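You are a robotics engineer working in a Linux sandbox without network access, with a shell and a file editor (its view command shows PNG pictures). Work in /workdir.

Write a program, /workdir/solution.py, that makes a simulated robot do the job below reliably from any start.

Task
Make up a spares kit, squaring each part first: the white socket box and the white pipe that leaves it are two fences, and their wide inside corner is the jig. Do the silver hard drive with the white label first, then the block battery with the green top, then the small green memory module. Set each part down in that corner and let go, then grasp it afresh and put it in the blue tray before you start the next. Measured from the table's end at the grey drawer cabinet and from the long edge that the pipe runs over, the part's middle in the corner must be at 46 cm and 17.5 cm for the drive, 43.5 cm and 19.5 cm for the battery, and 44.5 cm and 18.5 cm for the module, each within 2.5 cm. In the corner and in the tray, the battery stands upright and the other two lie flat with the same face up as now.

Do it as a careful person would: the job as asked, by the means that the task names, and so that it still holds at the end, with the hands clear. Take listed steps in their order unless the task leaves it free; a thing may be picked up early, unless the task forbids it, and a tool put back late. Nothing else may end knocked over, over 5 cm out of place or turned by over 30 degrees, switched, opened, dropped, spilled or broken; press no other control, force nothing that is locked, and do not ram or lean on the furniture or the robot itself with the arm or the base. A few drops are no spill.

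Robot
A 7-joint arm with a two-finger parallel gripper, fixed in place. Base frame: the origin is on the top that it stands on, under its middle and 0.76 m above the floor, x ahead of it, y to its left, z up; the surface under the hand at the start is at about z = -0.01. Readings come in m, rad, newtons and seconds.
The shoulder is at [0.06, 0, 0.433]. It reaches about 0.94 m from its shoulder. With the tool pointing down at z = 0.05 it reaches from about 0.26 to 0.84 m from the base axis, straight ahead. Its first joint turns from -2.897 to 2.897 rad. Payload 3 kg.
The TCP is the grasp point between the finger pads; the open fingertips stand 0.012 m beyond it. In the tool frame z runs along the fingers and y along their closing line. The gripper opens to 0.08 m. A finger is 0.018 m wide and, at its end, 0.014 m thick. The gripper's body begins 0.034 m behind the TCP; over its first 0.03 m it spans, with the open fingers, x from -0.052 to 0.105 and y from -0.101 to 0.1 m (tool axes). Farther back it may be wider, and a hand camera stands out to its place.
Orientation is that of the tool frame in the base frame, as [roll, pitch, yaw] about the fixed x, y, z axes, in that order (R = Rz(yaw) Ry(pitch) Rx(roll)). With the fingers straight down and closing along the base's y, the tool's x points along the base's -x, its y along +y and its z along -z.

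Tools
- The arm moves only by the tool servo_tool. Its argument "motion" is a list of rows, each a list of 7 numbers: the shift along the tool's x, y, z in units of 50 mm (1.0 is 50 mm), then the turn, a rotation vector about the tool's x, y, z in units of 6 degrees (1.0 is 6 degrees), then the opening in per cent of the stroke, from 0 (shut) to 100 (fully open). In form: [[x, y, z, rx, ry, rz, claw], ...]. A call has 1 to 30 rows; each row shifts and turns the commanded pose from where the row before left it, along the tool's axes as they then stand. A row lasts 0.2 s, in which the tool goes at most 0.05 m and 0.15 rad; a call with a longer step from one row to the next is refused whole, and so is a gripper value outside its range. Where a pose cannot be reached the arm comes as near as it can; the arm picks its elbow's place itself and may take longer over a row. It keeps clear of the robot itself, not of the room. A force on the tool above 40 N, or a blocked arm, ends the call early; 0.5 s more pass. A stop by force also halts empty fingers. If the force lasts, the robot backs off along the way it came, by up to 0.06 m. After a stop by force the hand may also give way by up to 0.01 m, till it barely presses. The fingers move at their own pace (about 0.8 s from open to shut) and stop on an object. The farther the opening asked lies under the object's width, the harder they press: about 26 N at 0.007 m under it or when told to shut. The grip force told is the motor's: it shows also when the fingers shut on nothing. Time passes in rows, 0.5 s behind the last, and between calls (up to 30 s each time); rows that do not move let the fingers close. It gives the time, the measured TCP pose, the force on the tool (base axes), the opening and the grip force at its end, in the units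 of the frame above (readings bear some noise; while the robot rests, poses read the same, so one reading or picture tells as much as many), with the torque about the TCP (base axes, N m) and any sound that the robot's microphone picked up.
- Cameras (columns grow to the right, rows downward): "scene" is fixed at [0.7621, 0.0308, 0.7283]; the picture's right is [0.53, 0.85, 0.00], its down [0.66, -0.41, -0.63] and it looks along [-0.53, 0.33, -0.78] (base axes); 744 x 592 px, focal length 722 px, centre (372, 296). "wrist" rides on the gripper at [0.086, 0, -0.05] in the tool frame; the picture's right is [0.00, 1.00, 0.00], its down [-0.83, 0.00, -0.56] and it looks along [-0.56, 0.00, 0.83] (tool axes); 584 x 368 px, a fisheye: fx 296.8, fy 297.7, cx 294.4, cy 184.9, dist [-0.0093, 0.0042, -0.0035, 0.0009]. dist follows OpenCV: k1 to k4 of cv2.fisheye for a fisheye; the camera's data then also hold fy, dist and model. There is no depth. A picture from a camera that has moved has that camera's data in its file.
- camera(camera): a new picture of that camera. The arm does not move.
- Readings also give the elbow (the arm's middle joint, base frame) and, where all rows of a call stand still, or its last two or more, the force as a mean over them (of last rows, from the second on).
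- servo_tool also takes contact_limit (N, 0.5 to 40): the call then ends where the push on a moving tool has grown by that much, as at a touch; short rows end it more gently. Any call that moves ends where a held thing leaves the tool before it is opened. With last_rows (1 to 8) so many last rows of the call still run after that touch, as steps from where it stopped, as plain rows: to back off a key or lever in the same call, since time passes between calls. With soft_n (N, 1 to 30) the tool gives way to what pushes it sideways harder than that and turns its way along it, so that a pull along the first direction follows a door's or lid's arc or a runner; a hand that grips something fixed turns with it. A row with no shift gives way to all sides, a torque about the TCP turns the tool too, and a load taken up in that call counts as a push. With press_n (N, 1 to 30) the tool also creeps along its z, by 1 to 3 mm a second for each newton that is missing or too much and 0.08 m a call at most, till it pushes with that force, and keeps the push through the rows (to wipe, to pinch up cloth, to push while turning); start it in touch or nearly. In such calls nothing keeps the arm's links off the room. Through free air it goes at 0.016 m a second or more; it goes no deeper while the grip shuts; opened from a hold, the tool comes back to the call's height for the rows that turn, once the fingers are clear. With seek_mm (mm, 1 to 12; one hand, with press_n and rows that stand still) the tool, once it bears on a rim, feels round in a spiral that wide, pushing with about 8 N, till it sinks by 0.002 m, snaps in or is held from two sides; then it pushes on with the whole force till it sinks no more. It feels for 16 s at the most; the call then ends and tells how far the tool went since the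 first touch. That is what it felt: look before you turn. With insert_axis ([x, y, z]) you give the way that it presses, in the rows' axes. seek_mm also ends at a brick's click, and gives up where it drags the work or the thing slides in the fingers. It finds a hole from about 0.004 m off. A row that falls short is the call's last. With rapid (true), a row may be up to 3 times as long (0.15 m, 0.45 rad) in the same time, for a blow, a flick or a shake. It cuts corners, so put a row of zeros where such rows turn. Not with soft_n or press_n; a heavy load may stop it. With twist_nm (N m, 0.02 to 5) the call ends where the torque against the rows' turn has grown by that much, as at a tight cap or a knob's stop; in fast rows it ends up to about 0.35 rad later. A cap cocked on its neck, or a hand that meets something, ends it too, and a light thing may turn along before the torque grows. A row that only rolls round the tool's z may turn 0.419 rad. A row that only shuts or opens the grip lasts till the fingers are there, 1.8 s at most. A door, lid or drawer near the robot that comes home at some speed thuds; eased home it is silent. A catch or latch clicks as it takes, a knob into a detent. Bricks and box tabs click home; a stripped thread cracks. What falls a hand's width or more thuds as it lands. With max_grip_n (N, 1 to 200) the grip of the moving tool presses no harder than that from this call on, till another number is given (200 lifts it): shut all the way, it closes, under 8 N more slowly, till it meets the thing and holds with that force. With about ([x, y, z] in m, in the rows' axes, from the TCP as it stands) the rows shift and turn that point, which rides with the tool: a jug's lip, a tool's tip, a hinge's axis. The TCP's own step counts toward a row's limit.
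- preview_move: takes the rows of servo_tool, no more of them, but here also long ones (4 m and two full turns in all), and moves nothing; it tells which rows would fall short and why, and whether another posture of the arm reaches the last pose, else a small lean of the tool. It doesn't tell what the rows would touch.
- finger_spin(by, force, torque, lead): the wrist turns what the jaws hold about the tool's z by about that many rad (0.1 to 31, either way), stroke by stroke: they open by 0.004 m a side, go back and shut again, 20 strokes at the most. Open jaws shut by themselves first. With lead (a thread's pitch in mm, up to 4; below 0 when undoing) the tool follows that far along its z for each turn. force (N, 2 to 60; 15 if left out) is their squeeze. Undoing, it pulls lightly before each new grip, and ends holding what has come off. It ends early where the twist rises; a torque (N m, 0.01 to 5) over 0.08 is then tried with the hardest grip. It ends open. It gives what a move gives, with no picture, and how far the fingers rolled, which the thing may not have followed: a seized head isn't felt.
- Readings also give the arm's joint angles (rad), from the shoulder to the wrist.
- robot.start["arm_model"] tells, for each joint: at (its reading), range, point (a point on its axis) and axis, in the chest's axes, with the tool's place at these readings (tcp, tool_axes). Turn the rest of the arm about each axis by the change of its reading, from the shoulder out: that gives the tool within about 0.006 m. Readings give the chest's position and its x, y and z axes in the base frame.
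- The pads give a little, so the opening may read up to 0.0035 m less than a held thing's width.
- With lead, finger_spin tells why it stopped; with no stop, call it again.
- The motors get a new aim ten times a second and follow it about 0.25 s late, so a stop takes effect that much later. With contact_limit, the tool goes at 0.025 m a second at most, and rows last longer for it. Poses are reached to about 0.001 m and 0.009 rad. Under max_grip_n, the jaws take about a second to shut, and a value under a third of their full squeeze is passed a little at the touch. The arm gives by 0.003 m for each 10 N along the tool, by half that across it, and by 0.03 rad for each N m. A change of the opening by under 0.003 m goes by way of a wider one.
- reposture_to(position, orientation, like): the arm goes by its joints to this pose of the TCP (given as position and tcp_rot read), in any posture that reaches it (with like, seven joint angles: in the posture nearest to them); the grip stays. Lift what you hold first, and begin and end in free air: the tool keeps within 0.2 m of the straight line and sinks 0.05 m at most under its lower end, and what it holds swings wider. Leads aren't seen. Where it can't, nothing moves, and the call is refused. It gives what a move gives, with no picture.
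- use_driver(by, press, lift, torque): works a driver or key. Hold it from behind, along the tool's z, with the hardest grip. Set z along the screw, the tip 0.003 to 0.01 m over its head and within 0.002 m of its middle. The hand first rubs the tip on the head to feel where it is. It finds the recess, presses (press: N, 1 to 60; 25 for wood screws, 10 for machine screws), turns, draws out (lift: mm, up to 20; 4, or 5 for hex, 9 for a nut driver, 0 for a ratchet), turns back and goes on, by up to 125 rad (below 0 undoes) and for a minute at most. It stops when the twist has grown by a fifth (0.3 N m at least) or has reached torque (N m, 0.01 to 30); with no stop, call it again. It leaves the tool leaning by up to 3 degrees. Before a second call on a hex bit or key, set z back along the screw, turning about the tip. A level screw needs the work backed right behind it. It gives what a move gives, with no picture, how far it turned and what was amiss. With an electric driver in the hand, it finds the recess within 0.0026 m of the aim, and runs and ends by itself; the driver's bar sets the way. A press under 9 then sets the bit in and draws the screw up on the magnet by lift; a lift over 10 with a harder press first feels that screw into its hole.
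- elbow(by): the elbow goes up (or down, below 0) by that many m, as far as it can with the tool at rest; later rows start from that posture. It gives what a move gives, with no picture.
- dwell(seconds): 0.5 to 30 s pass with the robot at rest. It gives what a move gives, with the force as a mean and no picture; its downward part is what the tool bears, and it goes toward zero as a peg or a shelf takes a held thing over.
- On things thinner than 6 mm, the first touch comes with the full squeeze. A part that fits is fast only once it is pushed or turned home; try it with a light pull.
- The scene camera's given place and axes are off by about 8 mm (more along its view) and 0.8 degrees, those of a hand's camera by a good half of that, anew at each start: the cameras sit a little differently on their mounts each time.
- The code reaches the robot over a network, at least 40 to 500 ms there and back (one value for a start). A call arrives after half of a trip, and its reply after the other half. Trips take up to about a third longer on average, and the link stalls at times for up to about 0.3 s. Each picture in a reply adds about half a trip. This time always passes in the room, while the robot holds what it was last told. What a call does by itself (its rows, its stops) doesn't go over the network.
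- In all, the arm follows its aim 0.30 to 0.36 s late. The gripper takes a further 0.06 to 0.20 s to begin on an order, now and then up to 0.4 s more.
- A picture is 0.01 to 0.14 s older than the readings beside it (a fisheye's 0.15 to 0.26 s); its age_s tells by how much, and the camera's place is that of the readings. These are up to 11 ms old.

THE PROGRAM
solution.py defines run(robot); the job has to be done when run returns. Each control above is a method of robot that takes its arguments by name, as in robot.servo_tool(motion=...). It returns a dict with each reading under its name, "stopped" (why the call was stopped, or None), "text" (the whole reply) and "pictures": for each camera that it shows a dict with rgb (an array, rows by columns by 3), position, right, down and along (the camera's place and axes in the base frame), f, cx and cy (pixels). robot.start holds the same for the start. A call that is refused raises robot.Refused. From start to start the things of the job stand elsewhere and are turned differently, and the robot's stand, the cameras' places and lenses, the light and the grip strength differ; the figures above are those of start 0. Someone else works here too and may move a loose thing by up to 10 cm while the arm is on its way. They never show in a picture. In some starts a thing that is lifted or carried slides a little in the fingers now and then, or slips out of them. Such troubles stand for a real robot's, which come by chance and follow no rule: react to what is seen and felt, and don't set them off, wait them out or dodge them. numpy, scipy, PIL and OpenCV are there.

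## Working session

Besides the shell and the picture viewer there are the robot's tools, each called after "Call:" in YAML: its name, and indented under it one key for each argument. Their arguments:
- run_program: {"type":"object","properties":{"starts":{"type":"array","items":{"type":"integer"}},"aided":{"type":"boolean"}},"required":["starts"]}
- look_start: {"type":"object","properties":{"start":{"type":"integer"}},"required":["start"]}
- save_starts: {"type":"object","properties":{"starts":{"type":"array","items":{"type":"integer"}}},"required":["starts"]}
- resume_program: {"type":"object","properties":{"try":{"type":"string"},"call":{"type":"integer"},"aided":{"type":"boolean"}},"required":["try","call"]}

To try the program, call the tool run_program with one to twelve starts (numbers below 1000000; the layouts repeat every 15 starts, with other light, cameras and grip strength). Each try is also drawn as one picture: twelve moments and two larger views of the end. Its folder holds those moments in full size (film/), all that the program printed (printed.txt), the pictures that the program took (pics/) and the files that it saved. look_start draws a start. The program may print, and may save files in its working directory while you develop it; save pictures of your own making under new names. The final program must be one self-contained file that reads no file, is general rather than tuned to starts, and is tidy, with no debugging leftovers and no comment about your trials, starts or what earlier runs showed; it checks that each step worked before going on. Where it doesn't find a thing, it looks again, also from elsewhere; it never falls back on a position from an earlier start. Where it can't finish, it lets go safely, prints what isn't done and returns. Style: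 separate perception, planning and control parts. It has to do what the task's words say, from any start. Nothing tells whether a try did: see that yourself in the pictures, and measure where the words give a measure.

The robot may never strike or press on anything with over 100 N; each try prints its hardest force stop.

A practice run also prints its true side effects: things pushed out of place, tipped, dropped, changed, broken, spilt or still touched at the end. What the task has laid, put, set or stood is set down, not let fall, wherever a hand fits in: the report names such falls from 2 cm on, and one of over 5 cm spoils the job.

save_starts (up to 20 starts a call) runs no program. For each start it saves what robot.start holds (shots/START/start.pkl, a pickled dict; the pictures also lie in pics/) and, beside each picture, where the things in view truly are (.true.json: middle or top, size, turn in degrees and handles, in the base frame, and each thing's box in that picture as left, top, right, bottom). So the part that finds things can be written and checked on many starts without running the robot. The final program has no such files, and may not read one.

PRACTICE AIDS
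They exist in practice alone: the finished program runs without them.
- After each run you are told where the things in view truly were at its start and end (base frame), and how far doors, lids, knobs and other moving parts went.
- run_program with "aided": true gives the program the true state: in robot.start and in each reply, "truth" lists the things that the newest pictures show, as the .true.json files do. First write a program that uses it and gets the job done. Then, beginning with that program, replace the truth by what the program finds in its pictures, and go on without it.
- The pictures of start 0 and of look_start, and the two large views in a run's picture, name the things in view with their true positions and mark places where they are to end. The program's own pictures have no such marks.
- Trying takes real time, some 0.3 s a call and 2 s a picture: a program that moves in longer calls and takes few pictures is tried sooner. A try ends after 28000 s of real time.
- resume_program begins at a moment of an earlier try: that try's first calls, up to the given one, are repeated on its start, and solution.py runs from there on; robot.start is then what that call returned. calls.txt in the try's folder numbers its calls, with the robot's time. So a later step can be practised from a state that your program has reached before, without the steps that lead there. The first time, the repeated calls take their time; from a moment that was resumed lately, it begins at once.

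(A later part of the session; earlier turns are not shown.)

```bash
cd /workdir && cat src/a_models.py
```

```text
"""Make up a spares kit: square three parts in the jig, then lay them in the tray.

Sections: geometry, the things of the job, perception, planning, control, the job.
Lengths are in metres, angles in radians, poses are 4 x 4 matrices in the base frame.
"""
import contextlib
import copy
import itertools
from dataclasses import dataclass, replace

import cv2
import numpy as np
from scipy.ndimage import map_coordinates
from scipy.optimize import least_squares
from scipy.spatial.transform import Rotation


class Setback(Exception):
    """A step did not go as planned; the message tells what was seen or felt."""


class Cramped(Setback):
    """The fingers have no room to take a part."""


# ======================================================================================
# Geometry
# ======================================================================================

DEG = np.pi / 180
UP = np.array([0.0, 0.0, 1.0])


def frame(position=(0, 0, 0), yaw=0.0, pitch=0.0, roll=0.0):
    """Pose, or array of poses, from positions and angles."""
    position = np.asarray(position, float)
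    angles = np.stack(np.broadcast_arrays(roll, pitch, yaw, position[..., 0])[:3], -1)
    pose = np.zeros(angles.shape[:-1] + (4, 4))
    turn = Rotation.from_euler("xyz", angles.reshape(-1, 3)).as_matrix()
    pose[..., :3, :3] = turn.reshape(angles.shape[:-1] + (3, 3))
    pose[..., :3, 3] = position
    pose[..., 3, 3] = 1
    return pose


def apply(pose, points):
    """Points (N x 3) carried by a pose or by each of an array of poses."""
    return points @ np.swapaxes(pose[..., :3, :3], -1, -2) + pose[..., None, :3, 3]


def place_of(pose):
    return pose[..., :3, 3]


def yaw_of(pose):
    """Heading, taken from the y axis so that it holds at any pitch."""
    return np.arctan2(-pose[..., 0, 1], pose[..., 1, 1])


def tilt_of(pose):
    return np.arccos(np.clip(pose[..., 2, 2], -1, 1))


def shifted(pose, by):
    return frame(by) @ pose


def levelled(pose):
    return frame(place_of(pose), yaw_of(pose))


def relative(base, pose):
    return np.linalg.inv(base) @ pose


def distance(a, b):
    return np.linalg.norm(place_of(a) - place_of(b), axis=-1)


def wrap(angle, period=2 * np.pi):
    return (angle + period / 2) % period - period / 2


def ramp(value, zero, one):
    return np.clip((value - zero) / (one - zero), 0, 1)


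def block(x0, x1, y0, y1, z0, z1, rounding=0.0):
    """Vertices of a box whose upright edges are rounded."""
    arc = np.linspace(0, np.pi / 2, 4 if rounding else 1)
    insets = rounding * (1 - np.c_[np.cos(arc), np.sin(arc)])
    return np.array([(x, y, z) for dx, dy in insets for x in (x0 + dx, x1 - dx)
                     for y in (y0 + dy, y1 - dy) for z in (z0, z1)])


def sheet(x0, x1, y0, y1, z, step):
    """Points that cover a level rectangle, its border included, at one or more heights."""
    xs = np.linspace(x0, x1, int(np.ceil(abs(x1 - x0) / step)) + 1)
    ys = np.linspace(y0, y1, int(np.ceil(abs(y1 - y0) / step)) + 1)
    return np.stack(np.meshgrid(xs, ys, z), -1).reshape(-1, 3)


def grid(centre, radius, cell):
    """A level square of points, indexed by x and y."""
    ticks = np.arange(-radius, radius, cell)
    return np.stack(np.meshgrid(ticks, ticks, 0, indexing="ij"), -1)[:, :, 0] + centre


def panel(length, width, z, hole=(0, 0)):
    """Points on a centred rectangle, without those of a centred hole."""
    points = sheet(-length / 2, length / 2, -width / 2, width / 2, z, width / 24)
    return points[(np.abs(points[:, :2]) >= np.divide(hole, 2)).any(1)]


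def surround(length, width, z, gap):
    """Points on a band that runs round a centred rectangle at a small distance."""
    return panel(length + 5 * gap, width + 5 * gap, z, (length + 2 * gap, width + 2 * gap))


# ======================================================================================
# The things of the job
# ======================================================================================

@dataclass(eq=False, repr=False)
class Form:
    """A thing as it rests on one face: origin under its middle, x along its length."""
    size: tuple
    colour: str
    patches: list       # (colour class, level points) that show from above
    solids: list        # convex pieces, as vertices, that make its outline
    bulk: list          # convex pieces that the hand has to keep clear of


@dataclass(eq=False)
class Part:
    name: str
    form: Form          # as it has to rest
    fallen: tuple       # its forms when it has tipped over
    middle: tuple       # its middle in the jig, from the table's end and long edge


@dataclass(eq=False)
class Sighting:
    form: Form
    pose: np.ndarray
    quality: float = 0.0        # share of its outline that the pictures confirm

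    def solids(self):
        return [apply(self.pose, solid) for solid in self.form.solids]


def box_form(size, colour, rounding, face=None, marks=None):
    """Form of a plain box whose top shows its colour on `face` and pale `marks`."""
    length, width, height = size
    patches = [(colour, panel(0.9 * length, 0.85 * width, height) if face is None else face),
               ("not " + colour, surround(length, width, height, 0.0015 + width / 20))]
    if marks is not None:
        patches.append(("pale", marks))
    solid = block(-length / 2, length / 2, -width / 2, width / 2, 0, height, rounding)
    return Form(size, colour, patches, [solid], [solid])


def battery_form(colour):
    """An upright block battery: a coloured top with two pale studs."""
    return box_form((0.026, 0.017, 0.045), colour, 0.002,
                    face=panel(0.023, 0.014, 0.045, (0.03, 0.009)),
                    marks=panel(0.016, 0.003, 0.048, (0.01, 0.01)))


def jig_form():
    """Socket box and pipe. Origin in their wide inside corner, x along the box."""
    box = block(-0.033, 0.267, 0, 0.1, 0, 0.0395, 0.005)
    pipe = np.array([(0.008 * np.cos(a) - 0.008, y, 0.009 + 0.008 * np.sin(a))
                     for a in np.arange(24) * 15 * DEG for y in (-0.2, 0)])
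    tab = block(-0.053, -0.033, 0.04, 0.06, 0, 0.007)
    switch = block(-0.006, 0.02, 0.032, 0.068, 0, 0.052)
    sockets = block(0.075, 0.26, 0.008, 0.092, 0, 0.043)
    plug = block(0.195, 0.24, 0.028, 0.125, 0, 0.072)
    beside_box = surround(0.3, 0.1, 0.02, 0.012) + (0.117, 0.05, 0)
    on_pipe = sheet(-0.012, -0.004, -0.18, -0.03, 0.012, 0.004)
    beside_pipe = np.r_[on_pipe - (0.028, 0, 0), on_pipe + (0.028, 0, 0)]
    patches = [("pale", sheet(-0.028, 0.262, 0.005, 0.095, 0.04, 0.004)), ("pale", on_pipe),
               ("cloth", beside_box), ("not pale", beside_pipe)]
    return Form((0.3, 0.1, 0.04), "pale", patches, [box, pipe],
                [box, pipe, tab, switch, sockets, plug])


def tray_form():
    walls = [wall for side in (-1, 1) for wall in (
        block(0.096 * side, 0.1 * side, -0.07, 0.07, 0, 0.018),
        block(-0.1, 0.1, 0.066 * side, 0.07 * side, 0, 0.018))]
    rim = panel(0.19, 0.13, 0.018, (0.165, 0.105))
    return replace(box_form((0.2, 0.14, 0.018), "blue", 0.012, face=rim),
                   bulk=[block(-0.1, 0.1, -0.07, 0.07, 0, TRAY_FLOOR), *walls])


def bottle_form():
    """The spray bottle, the one tall thing near the parts. Its oval foot gives its outline."""
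    cylinder = block(-1, 1, -1, 1, 0, 1, 1)
    return Form((0.08, 0.052, 0.23), "green", [("green", panel(0.025, 0.025, 0.1))],
                [cylinder * (0.04, 0.026, 0.067) + 0.003 * UP], [cylinder * (0.044, 0.029, 0.23)])


def finger_solids(gap):
    """Tip and shank of both fingers in the hand's frame."""
    inner = gap / 2
    return [solid for side in (-1, 1) for solid in (
        block(-0.009, 0.009, side * inner, side * (inner + 0.014), -FINGERTIP, 0.009),
        block(-0.011, 0.011, side * inner, side * (inner + 0.026), 0.009, 0.04))]


TABLE_SIZE = np.array([1.84, 0.9])
JIG_ON_TABLE = np.array([0.398, 0.215])     # the corner, from the table's end and long edge
MIDDLE_TOLERANCE = 0.025
TRAY_FLOOR = 0.003
TRAY_ROOM = np.array([0.091, 0.061])        # half size of the floor that parts may use

JIG, TRAY, BOTTLE = jig_form(), tray_form(), bottle_form()
DRIVE = box_form((0.1, 0.07, 0.007), "pale", 0.002)
BATTERY, OTHER_BATTERY = battery_form("green"), battery_form("blue")
LYING_BATTERIES = (box_form((0.045, 0.017, 0.026), "green", 0.002),
                   box_form((0.045, 0.026, 0.017), "green", 0.002))
MODULE = box_form((0.0676, 0.03, 0.002), "green", 0,
                  face=panel(0.065, 0.024, 0.002, (0.059, 0.016)), marks=panel(0.046, 0.005, 0.003))
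PARTS = (Part("hard drive", DRIVE, (), (0.46, 0.175)),
         Part("battery", BATTERY, LYING_BATTERIES, (0.435, 0.195)),
         Part("memory module", MODULE, (), (0.445, 0.185)))

# Ways to share the tray that leave room for the fingers: x, y and heading of each part.
PACKINGS = np.array([[(-0.032, 0, 90 * DEG), (0.056, 0.042, 90 * DEG), (0.05, -0.022, 90 * DEG)],
                     [(-0.038, -0.004, 0), (-0.06, 0.048, 0), (0.054, -0.016, 0)]])

# The hand's frame: origin at the TCP, z up the hand, y along the closing line, camera at -x.
HAND_TO_TOOL = frame(pitch=np.pi)
STROKE = 0.08
FINGERTIP = 0.0122
STAND = block(-0.21, 0.145, -0.13, 0.23, 0, 0.1)    # the plate that carries the arm
```

```bash
cd /workdir && cat src/b_perception.py
```

```text
# ======================================================================================
# Perception
# ======================================================================================

EDGE_INSET = 0.35       # pixels by which blur draws an outline in
MOST_SWELL = 1.5        # pixels by which that may differ
CLEAR_SIGHT = 0.5       # share of its outline that a thing must show to count as seen
LEAST_MERIT = 0.18
SURE_MERIT = 0.45       # asked of a part that is far from where it was left
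WIDE_REACHES = (14, 8, 5, 3, 3)     # pixels within which edges are sought, pass by pass
SEARCH_RADIUS = 0.45    # round the middle of the workplace
STRAY_RADIUS = 0.15     # round the place where a part was left
CLUTTER_HEIGHT = 0.04   # up to here, things without a model are mapped
FIELD_CELL = 0.004
FIELD = grid((-0.06, 0.2, 0), 0.56, FIELD_CELL)     # the mapped area, in the jig's frame


def colour_layers(rgb):
    """Soft colour classes (0 to 1), and per class a signal that drops at its outline.

    A "speck" is small, pale and brighter than what is round it. The "least step" is the drop
    over two pixels that makes an edge; it is less in the shade.
    """
    r, g, b = cv2.split(cv2.GaussianBlur(np.asarray(rgb, np.float32), (0, 0), 0.7))
    most, least = np.maximum(np.maximum(r, g), b), np.minimum(np.minimum(r, g), b)
    level = most + 12
    green = (ramp((2 * g - r - b) / level, 0.08, 0.17) * ramp((g - b) / level, 0.04, 0.11)
             * ramp(r, 225, 195))
    blue = ramp((b - r) / level, 0.12, 0.25) * ramp((b - g) / level, -0.02, 0.06)
    pale = ramp((r - g) / level, 0.25, 0.12) * (1 - green) * (1 - blue) * ramp(most, 30, 55)
    sheen = 0.54 + 0.44 * ramp(r, 150, 240)
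    yellow = 62 + 50 * ramp(r, 240, 250)        # overexposed orange turns yellow
    cloth = (g < sheen * r) & (b < g + 4) & (g - b < yellow) & (r - b > 28)
    cloth &= r > 0.85 * cv2.morphologyEx(r, cv2.MORPH_CLOSE, np.ones((9, 9)))   # not a cable
    small, bright = (cv2.morphologyEx(x, cv2.MORPH_TOPHAT, np.ones((13, 13))) for x in (pale, least))
    return {"green": green, "blue": blue, "pale": pale, "cloth": cloth.astype(np.float32),
            "speck": small * ramp(bright / (least + 30), 0.02, 0.1),
            "green edge": g - np.maximum(r, b), "blue edge": b - r, "pale edge": least - most,
            "least step": 3 + 6 * ramp(cv2.blur(most, (5, 5)), 30, 150)}


class View:
    """A picture with its camera. `mount` corrects the camera's given pose."""

    def __init__(self, picture, mount=np.eye(4), in_the_way=()):
        axes = np.column_stack([picture["right"], picture["down"], picture["along"]])
        self.given = frame(picture["position"])
        self.given[:3, :3] = Rotation.from_matrix(axes).as_matrix()
        self.pose = self.given @ mount
        self.focal = np.array([picture["f"], picture.get("fy", picture["f"])])
        self.centre = np.array([picture["cx"], picture["cy"]])
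        self.fisheye = picture["dist"] if picture.get("model") == "fisheye" else None
        self.layers = colour_layers(picture["rgb"])
        self.hidden = self.cover(in_the_way, 24)
        if self.fisheye is not None:
            rows, columns = np.indices(self.hidden.shape)
            radius = np.hypot(columns - self.centre[0], rows - self.centre[1])
            self.hidden |= (radius > self.focal[0]) | (rows > 0.9 * len(rows))

    def project(self, points):
        local = (points - place_of(self.pose)) @ self.pose[:3, :3]
        if self.fisheye is None:
            scale = 1 / np.maximum(local[..., 2], 1e-6)
        else:
            off_axis = np.hypot(local[..., 0], local[..., 1]) + 1e-12
            angle = np.arctan2(off_axis, local[..., 2])
            scale = angle * np.polyval([*self.fisheye[::-1], 1], angle ** 2) / off_axis
        return local[..., :2] * scale[..., None] * self.focal + self.centre

    def cover(self, solids, margin):
        """Mask of the pixels on the solids or within `margin` pixels of them."""
        mask = np.zeros(self.layers["pale"].shape, np.uint8)
        for solid in solids:
            rim = np.linspace(*solid[self.silhouette(solid)], 10, axis=1).reshape(-1, 3)
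            polygon = [np.round(self.project(rim)).astype(np.int32)]
            cv2.fillPoly(mask, polygon, 1)
            cv2.polylines(mask, polygon, True, 1, 2 * margin)
        return mask > 0

    def blind_to(self, solids):
        view = copy.copy(self)
        view.hidden = self.hidden | self.cover(solids, 2)
        return view

    def silhouette(self, solid):
        """Vertex numbers (from, to) of the edges that bound a convex solid below the camera."""
        rays = solid - place_of(self.pose)
        flat = rays[:, :2] / np.maximum(-rays[:, 2:], 1e-3)
        ring = cv2.convexHull(flat.astype(np.float32), returnPoints=False)[:, 0]
        return np.array([ring, np.roll(ring, -1)])

    def read(self, layer, pixels):
        """Values of a layer at these pixels; NaN where the picture shows nothing of use."""
        where = np.moveaxis(pixels[..., ::-1], -1, 0)
        hidden = map_coordinates(self.hidden, where, order=0, cval=1)
        return np.where(hidden, np.nan, map_coordinates(layer, where, order=1))


def votes(views, colour, points):
    """Per view, how far these points are of a colour class (or "not" of it); NaN if unseen."""
    name = colour.removeprefix("not ")
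    values = np.array([view.read(view.layers[name], view.project(points)) for view in views])
    return values if name == colour else 1 - values


def consensus(views, colour, points):
    """How far the views agree that these points are of a colour class."""
    cast = votes(views, colour, points)
    return (np.nansum(cast, 0) + 0.05) / (np.isfinite(cast).sum(0) + 0.15)


def agreement(views, sighting):
    """Share of the colours on and round a sighting that suit it, among those in sight."""
    cast = np.hstack([votes(views, colour, apply(sighting.pose, points))
                      for colour, points in sighting.form.patches])
    return (np.nansum(cast) + 1) / (np.isfinite(cast).sum() + 1)


def likeness(views, sighting):
    """How well the colours on and round a sighting suit its form, from 0 to 1."""
    return np.prod([consensus(views, colour, apply(sighting.pose, points)).mean()
                    for colour, points in sighting.form.patches])


def search(views, form, centre, radius, count=4):
    """The likeliest rough sightings of a form that rests level, at the height of `centre`."""
    cell = np.clip(form.size[1] / 12, 0.002, 0.006)
    ground = grid(centre, radius, cell)
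    extent = max(np.linalg.norm(points[:, :2], axis=1).max() for _, points in form.patches)
    half = int(extent / cell) + 1
    bins = (np.arange(-half, half + 2) - 0.5) * cell
    yaws = np.arange(0, 360, 3) * DEG if form is JIG else np.arange(0, 180, 10) * DEG
    scores = np.ones((len(yaws), *ground.shape[:2]), np.float32)
    for colour, points in form.patches:
        layer = consensus(views, colour, ground + points[0, 2] * UP).astype(np.float32)
        for score, turned in zip(scores, apply(frame(yaw=yaws), points)):
            kernel = np.histogram2d(turned[:, 0], turned[:, 1], bins)[0] / len(points)
            score *= cv2.filter2D(layer, -1, kernel)
    best, found = scores.max(0) * (np.linalg.norm(ground - centre, axis=-1) < radius), []
    least = max(0.04, 0.35 * best.max())
    while len(found) < count and best.max() > least:
        i, j = np.unravel_index(best.argmax(), best.shape)
        found.append(Sighting(form, frame(ground[i, j], yaws[scores[:, i, j].argmax()])))
        best[np.linalg.norm(ground - ground[i, j], axis=-1) < 0.7 * form.size[1]] = 0
    return found


class Outline:
    """Points on a sighting's outline in one view, each paired with the nearby colour edge."""

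    def __init__(self, view, sighting, reach):
        points, along, inward = self._sample(view, sighting)
        pixels = view.project(points)
        normals = (view.project(points + 1e-3 * along) - pixels)[:, ::-1] * (1, -1)
        normals /= np.linalg.norm(normals, axis=1, keepdims=True)
        outward = pixels - view.project(points + 1e-3 * inward)
        normals *= np.sign((outward * normals).sum(1, keepdims=True))

        steps = np.arange(-reach - 1.5, reach + 1.6, 0.5)
        profile = view.read(view.layers[sighting.form.colour + " edge"],
                            pixels[:, None] + normals[:, None] * steps[:, None])
        visible = np.isfinite(profile).all(1)
        drop = np.nan_to_num(profile[:, :-4] - profile[:, 4:])
        peak = drop[:, 1:-1].argmax(1) + 1
        before, at, after = (drop[np.arange(len(peak)), peak + k] for k in (-1, 0, 1))
        offset = steps[peak + 2] + 0.25 * (before - after) / np.minimum(
            before - 2 * at + after, -1e-6)
        least = view.read(view.layers["least step"], pixels)
        matched = visible & (at > least) & (at >= np.maximum(before, after))

        self.view, self.visible = view, visible.sum()
        self.points = apply(np.linalg.inv(sighting.pose), points[matched])
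        self.normals = normals[matched]
        self.edges = (pixels + normals * (offset[:, None] + EDGE_INSET))[matched]

    @staticmethod
    def _sample(view, sighting):
        """Points every few pixels, with the directions along the outline and into it."""
        samples = []
        for solid in sighting.solids():
            starts, ends = solid[view.silhouette(solid)]
            lengths = np.linalg.norm(view.project(starts) - view.project(ends), axis=1)
            for start, end, count in zip(starts, ends, np.minimum(lengths // 2.5, 100)):
                points = start + np.outer(np.arange(count) + 0.5, end - start) / max(count, 1)
                samples.append(np.broadcast_arrays(points, end - start, solid.mean(0) - points))
        return np.concatenate(samples, axis=1)

    def misfit(self, pose):
        """Pixels by which the outline at this pose misses each edge."""
        pixels = self.view.project(apply(pose, self.points))
        return ((pixels - self.edges) * self.normals).sum(1)


def solve(misfit, count, reach):
    """The small step in `count` unknowns that best removes a misfit, outliers aside."""
    return least_squares(lambda step: np.r_[misfit(step), 20 * step], np.zeros(count),
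                         loss="cauchy", f_scale=reach / 4, x_scale=0.01, max_nfev=12).x


def nudged(pose, x, y, yaw, z=0.0, pitch=0.0, roll=0.0):
    """A pose shifted along, and turned on the spot about, the base's axes."""
    place = place_of(pose)
    return frame(place + (x, y, z), yaw, pitch, roll) @ shifted(pose, -place)


def fit(views, sighting, free=False, reaches=(7, 4, 3)):
    """Lay a sighting's outline on the pictures; it keeps its height and tilt unless `free`.

    One more unknown is the swell by which blur and exposure shift all edges alike.
    """
    turn = 2 / sighting.form.size[0]
    scale = np.array([1, 1, turn, 1, turn, turn][:6 if free else 3])
    for reach in reaches:
        pose = sighting.pose
        outlines = [Outline(view, sighting, reach) for view in views]

        def misfit(step):
            moved, swell = nudged(pose, *(step[1:] * scale)), MOST_SWELL * np.tanh(50 * step[0])
            return np.concatenate([outline.misfit(moved) for outline in outlines]) + swell

        step = solve(misfit, 1 + len(scale), reach)
        visible = max(sum(outline.visible for outline in outlines), 25)
        sighting = Sighting(sighting.form, nudged(pose, *(step[1:] * scale)),
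                            (np.abs(misfit(step)) < 1).sum() / visible)
    return sighting


def merit(views, sighting):
    """Outline and colours in one figure, by which sightings of any form compare."""
    return sighting.quality ** 2 * likeness(views, sighting) ** (1 / len(sighting.form.patches))


def best_of(views, sightings):
    """The most convincing of some sightings; None if none convinces."""
    clear = [seen for seen in sightings
             if seen.quality > CLEAR_SIGHT and merit(views, seen) > LEAST_MERIT]
    return max(clear, key=lambda seen: merit(views, seen), default=None)


def lies_over(pose, thing):
    """Whether a pose's origin is within the footprint of a thing's main solid."""
    local, body = place_of(relative(thing.pose, pose))[:2], thing.form.solids[0][:, :2]
    return bool(np.all((body.min(0) < local) & (local < body.max(0))))


def bedded(sighting, tray):
    """A sighting laid level on what is under it: the tray's floor or the table."""
    floor = tray.pose[2, 3] + TRAY_FLOOR * lies_over(sighting.pose, tray)
    return replace(sighting, pose=frame((*sighting.pose[:2, 3], floor), yaw_of(sighting.pose)))


def search_areas(views, form, areas, height):
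    """Rough sightings at one height, from each of some areas (centre, radius)."""
    return [guess for centre, radius in areas
            for guess in search(views, form, (*centre[:2], height), radius)]


def find_resting(views, form, areas, tray):
    """A form that rests level on the table or in the tray, or None."""
    guesses = search_areas(views, form, areas, tray.pose[2, 3])
    return best_of(views, [fit(views, bedded(guess, tray)) for guess in guesses])


def find_bottle(views, centre):
    """The spray bottle, or None. Only its outline tells which way it is turned."""
    fits = [fit(views, Sighting(BOTTLE, pose), reaches=WIDE_REACHES)
            for guess in search(views, BOTTLE, centre, SEARCH_RADIUS, 1)
            if likeness(views, guess) > 0.75
            for pose in guess.pose @ frame(yaw=np.arange(4) * 45 * DEG)]
    return max(fits, key=lambda seen: seen.quality, default=None)


def find_astray(views, part, areas, scene, last):
    """A part that may also have tipped over, lean or lie on something else, or None.

    `last` is the pose at which it was left, if that is known.
    """
    table = scene.tray.pose[2, 3]
    if part.form.colour == JIG.colour:
        views = [view.blind_to(scene.jig.solids()) for view in views]
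    lookalikes = [seen for other, seen in scene.parts.items()
                  if other is not part and other.form.colour == part.form.colour]

    def plausible(one):
        far = last is not None and distance(one.pose, last) > 1.5 * STRAY_RADIUS
        rivals = [merit(views, seen) for seen in lookalikes if lies_over(one.pose, seen)]
        return (-0.006 < one.pose[2, 3] - table < 0.055 and tilt_of(one.pose) < 60 * DEG
                and merit(views, one) > max([far * SURE_MERIT, *rivals]))

    fits = (fit(views, guess, True, WIDE_REACHES)
            for form in (part.form, *part.fallen) for height in (0, 0.012, 0.025, 0.04)
            for guess in search_areas(views, form, areas, table + height))
    seen = best_of(views, filter(plausible, fits))
    if seen is None:
        return None
    level = fit(views, bedded(seen, scene.tray))
    return level if level.quality > seen.quality - 0.12 else seen


def studs_ahead(views, lying):
    """A lying battery's sighting, turned if need be so that its x points to its studs."""
    length, width, height = lying.form.size
    studs = sheet(length / 2 + 0.001, length / 2 + 0.004, 0.005 - width / 2, width / 2 - 0.005,
                  np.linspace(0.005, height - 0.005, 7), 0.001)

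    def shine(pose):
        facing = [view for view in views if relative(pose, view.pose)[0, 3] > -length / 2]
        return np.nansum(votes(facing, "speck", apply(pose, studs)))

    return replace(lying, pose=max(lying.pose @ frame(yaw=[0, np.pi]), key=shine))


def calibrate(views, things, mount):
    """Adjust the hand camera's mount, and the things on the table, till all views agree.

    The things keep their heights. The views are updated.
    """
    def adjust(step):
        new_mount = mount @ frame(step[:3], *step[3:6])
        for view in views:
            view.pose = view.given @ new_mount
        return new_mount, [replace(thing, pose=nudged(thing.pose, *move))
                           for thing, move in zip(things, step[6:].reshape(-1, 3))]

    def misfit(step):
        return np.concatenate([outline.misfit(thing.pose)
                               for thing, own in zip(adjust(step)[1], outlines) for outline in own])

    unknowns = 6 + 3 * len(things)
    adjust(np.zeros(unknowns))
    for reach in (20, *WIDE_REACHES):
        outlines = [[Outline(view, thing, reach) for view in views] for thing in things]
        mount, things = adjust(solve(misfit, unknowns, reach))
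    return mount, things


def on_table(points, border=0.02):
    """Whether points in the jig's frame lie over the table, short of its border."""
    measures = points[..., :2] + JIG_ON_TABLE
    return np.all((measures > border) & (measures < TABLE_SIZE - border), axis=-1)


def clutter_heights(views, jig, known):
    """Heights of unknown things over FIELD; what too few views show counts as taken.

    A point in the air is empty if some view sees the cloth or a known thing through it.
    """
    inside = on_table(FIELD)
    ground, heights = FIELD[inside], np.zeros(inside.sum())
    backdrops = [np.maximum(view.layers["cloth"], view.cover(known, 2)) for view in views]
    for height in np.arange(0.002, CLUTTER_HEIGHT, 0.005):
        left, witnesses = np.arange(len(ground)), np.zeros(len(ground))
        for view, backdrop in zip(views, backdrops):
            points, eye = ground[left] + height * UP, place_of(relative(jig.pose, view.pose))
            behind = eye + (points - eye) * eye[2] / (eye[2] - height)
            vote = view.read(backdrop, view.project(apply(jig.pose, points)))
            witnesses[left] += np.isfinite(vote)
            left = left[np.isnan(vote) | ((vote < 0.5) & on_table(behind))]
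        grounded = heights[left] > height - 0.005
        heights[left[grounded | (witnesses[left] >= 3)]] = height + 0.003
    field = np.zeros(inside.shape, np.float32)
    field[inside] = heights
    return field


@dataclass
class Scene:
    """All that is known of the table."""
    jig: Sighting
    tray: Sighting
    parts: dict         # Part: Sighting, for those that were seen
    bystanders: dict    # Form: Sighting
    clutter: np.ndarray = None

    def things(self):
        return [self.jig, self.tray, *self.parts.values(), *self.bystanders.values()]

    def clear_clutter(self, seen):
        """Take a newly recognised thing out of the clutter."""
        local = apply(relative(seen.pose, self.jig.pose), FIELD)[..., :2]
        self.clutter[(np.abs(local) < np.divide(seen.form.size[:2], 2) + 0.015).all(-1)] = 0

    def rests_well(self, part):
        seen = self.parts.get(part)
        return seen is not None and seen.form is part.form and tilt_of(seen.pose) < 6 * DEG

    def in_jig(self, part):
        local = relative(self.jig.pose, self.parts[part].pose)
        miss = np.linalg.norm(place_of(local)[:2] + JIG_ON_TABLE - part.middle)
        square = abs(wrap(yaw_of(local), np.pi / 2)) < 5 * DEG
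        return self.rests_well(part) and square and miss < MIDDLE_TOLERANCE - 0.003

    def in_tray(self, part):
        if not self.rests_well(part):
            return False
        local = relative(self.tray.pose, self.parts[part].pose)
        extent = np.abs(apply(local, part.form.solids[0])[:, :2]).max(0)
        return np.all(extent < TRAY_ROOM + 0.006) and local[2, 3] < TRAY_FLOOR + 0.003


def read_scene(views, jig, centre, left_at, bystanders):
    """The scene in some views. Earlier `bystanders` are kept unless they are seen anew.

    Parts are sought all round `centre`, and more keenly round the poses in `left_at`.
    """
    centre = np.array([*centre[:2], jig.pose[2, 3]])
    tray = best_of(views, [fit(views, guess, reaches=WIDE_REACHES)
                           for guess in search(views, TRAY, centre, SEARCH_RADIUS)])
    if tray is None:
        raise Setback("the tray is not in sight")

    def find(form, pose):
        areas = (centre, SEARCH_RADIUS), (place_of(pose), STRAY_RADIUS)
        return find_resting(views, form, areas, tray)

    parts = {part: find(part.form, left_at.get(part, frame(centre))) for part in PARTS}
    others = find(OTHER_BATTERY, frame(centre)), find_bottle(views, centre)
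    scene = Scene(jig, tray, {part: seen for part, seen in parts.items() if seen},
                  bystanders | {seen.form: seen for seen in others if seen})
    known = [solid for thing in scene.things() for solid in thing.solids()]
    return replace(scene, clutter=clutter_heights(views, jig, [STAND, *known]))
```

```bash
cd /workdir && cat src/c_planning.py; cat dev/debug.py; cat dev/drop.py
```

```text
# ======================================================================================
# Planning
# ======================================================================================

SHOULDER = np.array([0.06, 0.0, 0.433])
UPPER_ARM, FOREARM, ELBOW_OFFSET = 0.316, 0.384, 0.0825
WRIST_OFFSET, HAND_LENGTH = 0.088, 0.207
MID_SPIN = 45 * DEG     # the middle of the last joint's range, as a heading of the hand
STANDOFF = 0.06         # height over a grip at which the hand stops to look
PLAY = 0.01             # how much wider than a part the fingers open
DRAG_OPENING = 0.002

# Points on the hand (tapering body, camera, flange) and under the wrist, a little too low.
HAND_BODY = np.concatenate(
    [sheet(1.3 * y * y - 0.033, 0.033 - 1.3 * y * y, y, y, 0.0315, 0.012)
     for y in np.linspace(-0.101, 0.101, 21)]
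    + [sheet(-0.108, 0.052, -0.023, 0.023, 0.0315, 0.012),
       sheet(-0.05, 0.05, -0.05, 0.05, (0.1, 0.16), 0.025)])
WRIST_BODY = sheet(-0.15, 0.05, -0.06, 0.1, -0.06, 0.025)

# (margin, cost) for anything that stands within that margin.
FINGER_MARGINS = ((0.016, 0.3), (0.01, 0.7), (0.006, 2.0), (0.002, np.inf))
BODY_MARGINS = ((0.046, 0.3), (0.026, 0.7), (0.016, 2.0), (0.006, 8.0), (0.004, np.inf))


def azimuth_of(place):
    return np.arctan2(place[..., 1] - SHOULDER[1], place[..., 0] - SHOULDER[0])


def wrist_of(hand):
    """Level frame at the top of the hand, with x pointing away from the shoulder."""
    top = place_of(hand) + HAND_LENGTH * hand[..., :3, 2]
    return frame(top, azimuth_of(top))


def side_lean(hand):
    """Angle by which the hand leans out of the arm's upright plane."""
    return np.abs(np.arcsin((wrist_of(hand)[..., :3, 1] * hand[..., :3, 2]).sum(-1).clip(-1, 1)))


def posture(hand):
    """Joint angles for a hand pose with the arm in an upright plane, and whether they do."""
    wrist = wrist_of(hand)
    local, offset = relative(wrist, hand), place_of(wrist) - SHOULDER
    lean = np.arctan2(local[..., 0, 2], local[..., 2, 2])
    spin = MID_SPIN + wrap(yaw_of(frame(pitch=-lean) @ local) - MID_SPIN)
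    out = np.hypot(offset[..., 0], offset[..., 1]) - WRIST_OFFSET * np.cos(lean)
    up = offset[..., 2] + WRIST_OFFSET * np.sin(lean)
    span, slope = np.hypot(out, up), np.arctan2(out, up)

    def splay(link, other_link):
        a, b = np.hypot(link, ELBOW_OFFSET), np.hypot(other_link, ELBOW_OFFSET)
        cosine = (a * a + span * span - b * b) / (2 * a * span)
        return np.arccos(np.clip(cosine, -1, 1)) + np.arctan2(ELBOW_OFFSET, link)

    upper, fore = slope - splay(UPPER_ARM, FOREARM), slope + splay(FOREARM, UPPER_ARM)
    bend = np.pi - fore + lean
    joints = np.broadcast_arrays(yaw_of(wrist), upper, 0, fore - upper, 0, bend, -spin)
    feasible = ((side_lean(hand) < 21 * DEG) & (0.217 < span) & (span < 0.705) & (bend > -0.5)
                & (np.abs(joints[0]) < 2.8) & (np.abs(spin - MID_SPIN) < 155 * DEG))
    return np.stack(joints, -1), feasible


def finger_points(gap):
    """Points on the downward faces of the fingers."""
    return np.concatenate([underside(solid, 0.005) for solid in finger_solids(gap)])


def underside(solid, step):
    low, high = solid.min(0), solid.max(0)
    return sheet(low[0], high[0], low[1], high[1], low[2], step)


def filling(form, step=0.005):
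    """Points on the bottom and the top of a form."""
    bottom = underside(form.solids[0], step)
    return np.r_[bottom, bottom + form.size[2] * UP]


def hover(hand):
    return shifted(hand, STANDOFF * UP)


class Terrain:
    """Height map of all in a scene that the hand has to keep clear of, but for one part."""
    CELL = FIELD_CELL / 2

    def __init__(self, scene, without=None):
        self.from_base = np.linalg.inv(scene.jig.pose @ frame(FIELD[0, 0]))
        heights = cv2.resize(scene.clutter, None, fx=2, fy=2, interpolation=cv2.INTER_NEAREST)
        solids = [apply(thing.pose, solid) for thing in scene.things()
                  if thing is not scene.parts.get(without) for solid in thing.form.bulk]
        for solid in [STAND, *solids]:
            local = apply(self.from_base, solid)
            footprint = cv2.convexHull(np.round(local[:, 1::-1] / self.CELL).astype(np.int32))
            stamp = cv2.fillConvexPoly(np.zeros_like(heights), footprint, local[:, 2].max())
            heights = np.maximum(heights, stamp)
        self.widened = {0: heights}

    def clearances(self, points, margin=0.0):
        """Heights of points over the highest thing within `margin` of each."""
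        if margin not in self.widened:
            reach = int(margin / self.CELL + 0.01)
            disc = np.hypot(*np.ogrid[-reach:reach + 1, -reach:reach + 1]) < reach + 0.5
            self.widened[margin] = cv2.dilate(self.widened[0], disc.astype(np.uint8))
        heights, local = self.widened[margin], apply(self.from_base, points)
        cells = np.clip((local[..., :2] / self.CELL + 0.5).astype(int), 0, len(heights) - 1)
        return local[..., 2] - heights[cells[..., 0], cells[..., 1]]

    def lack(self, poses, shape, margin, headroom):
        """For each pose of a shape, how far it has to rise to have that headroom."""
        return np.maximum(headroom - self.clearances(apply(poses, shape), margin).min(-1), 0)

    def crowding(self, poses, shape, margins=FINGER_MARGINS):
        """For each pose of a shape, a cost for how near things stand; infinite at a touch."""
        costs, near = np.zeros(len(poses)), np.arange(len(poses))
        for margin, cost in margins:
            clearances = self.clearances(apply(poses[near], shape), margin)
            near = near[clearances.min(1) < -0.001]
            costs[near] = cost
        return costs

    def hindrance(self, hands, gap):
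        """For each hand pose, a cost for coming down to it; infinite if that cannot be."""
        joints, feasible = posture(hands)
        costs = np.where(feasible & posture(hover(hands))[1],
                         0.04 * (joints[:, 6] + MID_SPIN) ** 2 + 10 * side_lean(hands), np.inf)
        for poses, shape, margins in ((hands, finger_points(gap), FINGER_MARGINS),
                                      (hands, HAND_BODY, BODY_MARGINS),
                                      (wrist_of(hands), WRIST_BODY, BODY_MARGINS)):
            left = np.isfinite(costs)
            costs[left] += self.crowding(poses[left], shape, margins)
        return costs


@dataclass
class Grip:
    hand: np.ndarray    # where the hand takes hold
    held: np.ndarray    # the part's pose in the hand's frame, once the pads have squared it
    width: float
    opening: float
    bite: float         # how far the fingertips reach down the part's sides
    cost: float


def grips_on(seen):
    """Ways to take a part by two opposite sides, with the closing line level."""
    length, width, height = seen.form.size
    bites = np.unique(np.clip(np.r_[height + 0.008, height * np.array([1, 0.75, 0.55, 0.4])],
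                              0.002, 0.033))
    for quarter, offset, pitch, bite in itertools.product(
            range(4), (0, 0.12, -0.12, 0.24, -0.24, 0.34, -0.34),
            np.array([0, -8, 8, -20, 20]) * DEG, bites):
        along, across = (width, length) if quarter % 2 else (length, width)
        if across + PLAY > STROKE + 0.001:
            continue
        seat = frame(yaw=quarter * np.pi / 2) @ frame((offset * along, 0, height))
        pose = seen.pose @ seat
        heading, slope = np.arctan2(pose[1, 0], pose[0, 0]), -np.arcsin(pose[2, 0])
        tip = FINGERTIP * np.cos(pitch) + 0.009 * abs(np.sin(pitch))
        sag = abs(pose[2, 1]) * across / 2
        hand = frame(place_of(pose) + (tip - bite - sag) * UP, heading, pitch)
        held = relative(hand, frame(place_of(pose), heading, slope) @ np.linalg.inv(seat))
        cost = (6 * abs(offset) + 10 * offset ** 2 + abs(pitch) * (10 + 0.03 / bite)
                + 60 * (across - width) + (bite < bites[-1])
                + 10 * max(0, 1 - bite / min(height, bites[-1])))
        yield Grip(hand, held, across, across + PLAY, bite, cost)


def rated_grips(terrain, seen):
    """The grips on a part, the best first, with what stands round it counted in."""
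    grips = list(grips_on(seen))
    for opening in {grip.opening for grip in grips}:
        alike = [grip for grip in grips if grip.opening == opening]
        costs = terrain.hindrance(np.array([grip.hand for grip in alike]), opening)
        for grip, cost in zip(alike, costs):
            grip.cost += cost
    return sorted(grips, key=lambda grip: grip.cost)


def plan_transfer(terrain, seen, places, costs):
    """The best grip on a part together with the best of the places for it."""
    costs = costs + terrain.crowding(places, filling(seen.form))
    places, costs = places[np.isfinite(costs)], costs[np.isfinite(costs)]
    best, least = None, np.inf
    for grip in rated_grips(terrain, seen):
        hopeful = np.flatnonzero(grip.cost + costs < least)
        if not len(hopeful):
            break
        hands = places[hopeful] @ np.linalg.inv(grip.held)
        totals = grip.cost + costs[hopeful] + terrain.hindrance(hands, grip.opening)
        if totals.min() < least:
            best, least = (grip, places[hopeful[totals.argmin()]]), totals.min()
    if best is None:
        raise Cramped("there is no room for the hand at the part or at its place")
    return best


def arrangements(spots, yaws):
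    """Poses at every spot with every heading."""
    return frame(spots[:, None], yaws).reshape(-1, 4, 4)


def departure(form, poses, slots):
    """A cost for how far poses of a form are from their slots, in place and in heading."""
    turn = np.abs(np.sin(yaw_of(poses) - yaw_of(slots)))
    return 120 * (distance(poses, slots) + (form.size[0] - form.size[1]) * turn)


def jig_places(scene, part):
    """Poses square to the fences and close to the part's given middle, with their costs."""
    middle = np.r_[part.middle - JIG_ON_TABLE, 0]
    local = arrangements(middle + sheet(-0.018, 0.018, -0.018, 0.018, 0, 0.002),
                         np.arange(4) * np.pi / 2)
    local = local[distance(local, frame(middle)) < 0.7 * MIDDLE_TOLERANCE]
    along_pipe = frame(place_of(local), np.pi / 2)      # then both long sides can be gripped
    return scene.jig.pose @ local, (6 * (distance(local, frame(middle)) / MIDDLE_TOLERANCE) ** 2
                                    + 2 * departure(part.form, local, along_pipe))


def tray_slots(scene, part):
    """Each part in its slot, by the packing that best suits the hand and what is in the tray."""
    mirrored = np.concatenate([PACKINGS * (x, y, 1) for x in (1, -1) for y in (1, -1)])
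    slots = scene.tray.pose @ frame(mirrored * (1, 1, 0) + TRAY_FLOOR * UP, mirrored[..., 2])
    terrain, costs = Terrain(scene, part), np.zeros(len(slots))
    for other, own in zip(PARTS, slots.swapaxes(0, 1)):
        if scene.in_tray(other):
            costs += 10 * departure(other.form, scene.parts[other].pose, own)
        else:
            costs += [min(rated_grips(terrain, Sighting(other.form, slot))[0].cost, 30)
                      for slot in own]
    return {other: Sighting(other.form, slot) for other, slot in zip(PARTS, slots[costs.argmin()])}


def tray_places(scene, part):
    """Poses on the tray's floor; those near the part's slot and off the other slots cost least."""
    local = arrangements(sheet(-0.08, 0.08, -0.052, 0.052, TRAY_FLOOR, 0.004),
                         np.arange(4) * np.pi / 2)
    extent = np.abs(apply(local, part.form.solids[0])[..., :2]).max(1)
    places = scene.tray.pose @ local[(extent < TRAY_ROOM).all(1)]
    slots = tray_slots(scene, part)
    intrusion = Terrain(replace(scene, parts=slots), part).crowding(places, filling(part.form))
    return places, departure(part.form, places, slots[part].pose) + np.minimum(intrusion, 5)


def spare_places(scene, part):
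    """Poses on the free table at which a leaning or fallen part rests as it should.

    At a higher cost, a fallen one may also lie there, turned so that it is easy to stand up.
    """
    seen, spots, terrain = scene.parts[part], FIELD[::8, ::8], Terrain(scene, part)
    length, _, height = seen.form.size
    spots = apply(scene.jig.pose, spots[on_table(spots, 0.08)])
    spots = spots[terrain.clearances(spots, 0.03 + length / 2) > -0.001]
    places = arrangements(spots, np.arange(24) * 15 * DEG)
    costs = 10 * distance(places, seen.pose)
    if seen.form is part.form:
        return places, costs
    # It is let go a little short of upright, which keeps the hand's back off the table.
    upright = (places @ frame(0.001 * UP, pitch=8 * DEG)
               @ frame((height / 2, 0, length / 2), pitch=-np.pi / 2))
    slanted_hands = places @ frame((0.01, 0, 0.016), np.pi, -20 * DEG)
    return (np.r_[upright, places],
            np.r_[costs, costs + 25 + terrain.hindrance(slanted_hands, STROKE / 2)])


def plan_drag(scene, part):
    """Where to press on a hemmed-in part, and the shift that brings it into the open."""
    terrain, seen = Terrain(scene, part), scene.parts[part]
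    length, width, height = seen.form.size
    shifts = sheet(-0.08, 0.08, -0.08, 0.08, 0, 0.008)
    shifts = shifts[np.linalg.norm(shifts, axis=1) > 0.015]
    core = filling(seen.form) * (1 - 0.008 / length, 1 - 0.008 / width, 1)
    swept = shifted(seen.pose, np.linspace(0, shifts, 9)[1:])
    ends = shifted(bedded(seen, scene.tray).pose, shifts)
    grasps = [terrain.hindrance(ends @ frame(FINGERTIP * UP, yaw), width + PLAY)
              for yaw in (0, np.pi)]
    costs = (20 * np.linalg.norm(shifts, axis=1) + np.minimum(np.min(grasps, axis=0), 20)
             + 3000 * terrain.lack(swept, core, 0, 0).max(0))
    spots = apply(seen.pose, sheet(-length / 4, length / 4, 0, 0, height, length / 8))
    presses = arrangements(spots + FINGERTIP * UP, np.arange(24) * 15 * DEG)
    press_costs = terrain.hindrance(presses, DRAG_OPENING) + 200 * distance(presses, seen.pose)
    for shift in shifts[costs.argsort()[:20]]:
        totals = press_costs + terrain.hindrance(shifted(presses, shift), DRAG_OPENING)
        if np.isfinite(totals.min()):
            return presses[totals.argmin()], shift
    raise Setback(f"there is no way to get at the {part.name}")


def touch_pose(scene):
    """A hand pose on a free piece of the table in the jig's corner."""
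    hands = scene.jig.pose @ frame(sheet(0.08, 0.18, -0.09, -0.17, FINGERTIP, 0.02), np.pi / 2)
    return hands[Terrain(scene).hindrance(hands, STROKE).argmin()]


def lookouts(centre, height, turn=0.0):
    """Hand poses from which the camera sees a place on the table from all sides."""
    yaws = azimuth_of(centre) + turn + np.array([-80, -15, 50, 115, 180]) * DEG
    hands = frame(centre + height * UP, yaws) @ frame((0.085 - 0.5 * height, 0, 0))
    for hand in hands:
        outward = wrist_of(hand)[:3, 0]
        options = shifted(hand, np.outer(sorted(np.arange(-0.7, 0.3, 0.02), key=abs), outward))
        yield from options[posture(options)[1]][:1]


def coordinates(hand):
    """x, y, z, heading and pitch; the heading is wound as the last joint can follow it."""
    middle = yaw_of(wrist_of(hand)) + MID_SPIN
    return np.r_[place_of(hand), middle + wrap(yaw_of(hand) - middle), -np.arcsin(hand[2, 0])]


def hand_at(where):
    return frame(where[..., :3], where[..., 3], where[..., 4])


def effort(a, b):
    """Length of the move between two sets of coordinates, its turns included."""
    return np.linalg.norm((b - a) * (1, 1, 0.6, 0.05, 0.3), axis=-1)


def plan_route(terrain, start, goal, load, headroom, margin=0.006, hop=0.08):
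    """Waypoints from over `start` to over `goal`, low and round tall things where that pays.

    `load` holds points on the fingers and on what they carry, in the hand's frame. Waypoints
    are at most `hop` apart, so that a move by the joints stays close to the line.
    """
    a, b = coordinates(start), coordinates(goal)
    vias = np.array([a + (b - a) * (0.5, 0.5, rise, turn, rise) + (dx, dy, 0, 0, 0)
                     for dx, dy, _ in sheet(-0.16, 0.16, -0.16, 0.16, 0, 0.04)
                     for rise in (0, 0.5, 1) for turn in (0, 0.5, 1)])
    lengths = effort(a, vias) + effort(vias, b)
    best, least = None, np.inf
    for rank, index in enumerate(lengths.argsort()):
        if lengths[index] >= least:
            break
        corners = [a, vias[index], b] if rank else [a, b]
        knots = np.concatenate([[a]] + [np.linspace(p, q, int(effort(p, q) / hop) + 2)[1:]
                                        for p, q in zip(corners, corners[1:])])
        hands = hand_at(np.linspace(knots[:-1], knots[1:], 7, axis=1))
        wrists = wrist_of(hands)
        needed = np.max([terrain.lack(hands, load, margin, headroom),
                         terrain.lack(hands, HAND_BODY, margin, 0.01),
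                         terrain.lack(wrists, WRIST_BODY, margin, 0.01)], axis=(0, 2))
        wanted = np.sum([terrain.lack(hands, load.mean(0)[None], 0.026, headroom) * 4,
                         terrain.lack(hands, load, 0.016, headroom),
                         terrain.lack(hands, HAND_BODY, 0.016, 0),
                         terrain.lack(hands, HAND_BODY, 0.046, 0),
                         terrain.lack(wrists, WRIST_BODY, 0.026, 0)], axis=0).mean(1)
        lift = np.maximum(np.r_[needed, 0], np.r_[0, needed])
        cost = effort(knots[:-1], knots[1:]) @ (1 + 20 * (needed + wanted)) + 10 * lift.max()
        knots[:, 2] += lift
        if cost < least and posture(hand_at(knots[1:]))[1].all():
            best, least = hand_at(knots), cost
    if best is None:
        raise Setback("the arm finds no way there")
    return best




# ---------------- dev logging (not part of the final program) ----------------
import pickle as _pk, traceback as _tb
np.set_printoptions(precision=4, suppress=True, linewidth=200)
_L, _V, _S = [], [], {"t": 0, "truth": []}
_N = {DRIVE: "spare hard drive", MODULE: "spare memory module", TRAY: "blue parts tray", BATTERY: "block battery", OTHER_BATTERY: "block battery", LYING_BATTERIES[0]: "block battery", LYING_BATTERIES[1]: "block battery", BOTTLE: "flux cleaner bottle", JIG: "jig"}
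def _log(*a): _L.append(f"[{_S['t']:.0f} c{_S.get('n',0)}] " + " ".join(map(str, a)))
def _true(s):
    c = [t for t in _S["truth"] if t["name"] == _N[s.form] and "centre" in t]
    return min(c, key=lambda t: np.linalg.norm(t["centre"][:2] - s.pose[:2, 3]), default=None)
def _d(s):
    if s is None: return "None"
    t = _true(s); e = ""
    if t: e = f" err {((s.pose[:2,3]-t['centre'][:2])*1000).round(1)} {wrap(yaw_of(s.pose)/DEG-t['yaw']-90*(s.form is MODULE),180):.0f}d tilt {t['tilt']}"
    return f"{_N[s.form].split()[-1]}{s.form.size[2]*1000:.0f} {place_of(s.pose).round(3)} y{yaw_of(s.pose)/DEG:.0f} t{tilt_of(s.pose)/DEG:.0f} q{s.quality:.2f}{e}"
class _R:
    def __init__(s, r): s.r = r; s.Refused = r.Refused
    def __getattr__(s, n):
        def f(**k):
            _S["n"] = _S.get("n", 0) + 1
            try: d = getattr(s.r, n)(**k)
            except s.Refused as e: _log("REFUSED", n, np.round(k.get("position", 0), 3), np.round(k.get("like", 0), 2), e); raise
            if n == "camera":
                tr = d.get("truth") or []; tr = tr["things"] if isinstance(tr, dict) else tr
                names = {t["name"] for t in tr}; _S["truth"] = tr + [t for t in _S["truth"] if t["name"] not in names or (t["name"] == "block battery" and sum(x["name"] == "block battery" for x in tr) < 2)][:60]
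                a = _S["job"].arm; _V.append(dict(cam=k["camera"], pic=d["pictures"][k["camera"]], truth=tr, pose=a.pose, gap=a.gap, mount=a.mount, t=_S["t"]))
            else:
                _S["t"] = d["time"]
                _log("   .", n, len(k.get("motion", [])), k.get("contact_limit", ""), d["position"], "F", d["wrist_force"], "gap", d["finger_gap"], "q", np.round(d["joint angles"], 2), (d["stopped"] or "")[:60])
                for l in d["text"].split("\n"):
                    if "sound" in l or "heard" in l: _log("SOUND", l)
                if d["stopped"] and "as was asked" not in d["stopped"]: _log("STOP", d["stopped"])
            return d
        return f
def _wrap(owner, name, after):
    g = owner if isinstance(owner, dict) else None; old = g[name] if g else getattr(owner, name)
    def new(*a, **k):
        try: r = old(*a, **k)
        except Setback as e: _log("SETBACK in", name, e); raise
        after(r, *a); return r
    g.__setitem__(name, new) if g else setattr(owner, name, new)
def _scene(r, views, *a):
    _S.setdefault("scenes", []).append(dict(n=len(_V), jig=r.jig.pose, tray=r.tray.pose, clutter=r.clutter.copy(), parts={PARTS.index(p): s.pose for p, s in r.parts.items()}, by={f is BOTTLE: s.pose for f, s in r.bystanders.items()}))
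    _log(f"SCENE pic{len(_V)}", *["\n        " + _d(s) + f" m{merit(views, s):.2f}" for s in r.things()])
def _plan(r, T, seen, *a):
    g, pl = r; _log(f"PLAN w{g.width} b{g.bite:.3f} off{g.held[0,3]*1000:.0f} p{tilt_of(g.hand)/DEG:.0f} c{g.cost:.1f} ->", place_of(pl), f"tilt {tilt_of(pl @ np.linalg.inv(g.held))/DEG:.0f}")
def _fit(r, views, s, *a, **k):
    if len(views) == 1: _log(f"LOOK pic{len(_V)-1}", _d(r), f"m{merit(views, r):.2f} moved {distance(r.pose, s.pose)*1000:.1f}")
def _injig(r, sc, part):
    t = _true(sc.parts[part]); uv = lambda p: (place_of(relative(sc.jig.pose, p))[:2] + JIG_ON_TABLE - part.middle) * 1000
    _log("INJIG", part.name, r, uv(sc.parts[part].pose).round(), t and uv(frame(t["centre"])).round())
_G = globals()
_wrap(_G, "read_scene", _scene); _wrap(_G, "plan_transfer", _plan); _wrap(_G, "fit", _fit); _wrap(Scene, "in_jig", _injig)
_wrap(_G, "agreement", lambda r, *a: _log(f"TRAY pic{len(_V)-1} tray {r:.2f}"))
_wrap(_G, "plan_drag", lambda r, *a: _log("DRAG", place_of(r[0]), r[1]))
_wrap(_G, "plan_route", lambda r, *a: _log("   . route", (r[:, 2, 3] * 1000).round()))
_wrap(_G, "find_astray", lambda r, *a: _log(f"ASTRAY pic{len(_V)}", _d(r), r and f"m{merit(a[0], r):.2f}"))
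_wrap(_G, "calibrate", lambda r, *a: _log("CAL", (place_of(r[0]) * 1000).round(1), (Rotation.from_matrix(r[0][:3, :3]).as_rotvec() * 1000).round(1), r[1][0].pose[2, 3].round(4)))
_wrap(KitJob, "__init__", lambda r, job, *a: _S.__setitem__("job", job)); _wrap(KitJob, "work", lambda *a: None)
_run = run
def run(robot):
    global MOST_ROUNDS, MOST_SETBACKS
    MOST_ROUNDS, MOST_SETBACKS = 30, 4
    try: _run(_R(robot))
    finally:
        open("log.txt", "w").write("\n".join(_L) + "\n"); _pk.dump(dict(views=_V, scenes=_S.get("scenes")), open("views.pkl", "wb"))
# dev: let parts go at random points of the carry, to exercise the recovery
_follow = KitJob.follow
_DROPS = {0.07: 2, 0.017: 2, 0.026: 0, 0.03: 2}
def _drop(job, route):
    a = job.arm
    rng = _S.setdefault("rng", np.random.default_rng(int(_V[0]["pic"]["rgb"].sum()) if _V else 0))
    w = min(_DROPS, key=lambda w: abs(w - a.gap))
    if job.grip is None or not _DROPS[w] or len(route) < 4 or tilt_of(route[-1]) > .6 or rng.random() > .6: return _follow(job, route)
    _DROPS[w] -= 1
    k = rng.integers(1, len(route)); f = rng.random()
    _follow(job, [*route[:k], hand_at(coordinates(route[k - 1]) * (1 - f) + coordinates(route[k]) * f)])
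    a.set_opening(min(a.gap + .012, STROKE)); job.grip = None
    _log("DRAG dropped", w, (place_of(relative(job.scene.jig.pose, a.pose)) + (*JIG_ON_TABLE, 0)).round(3))
    raise Setback("DROP")
KitJob.follow = _drop
_print = print
def print(*a):
    if "DROP" not in a[0] and "left the tool" not in a[0]: _print(*a)
```

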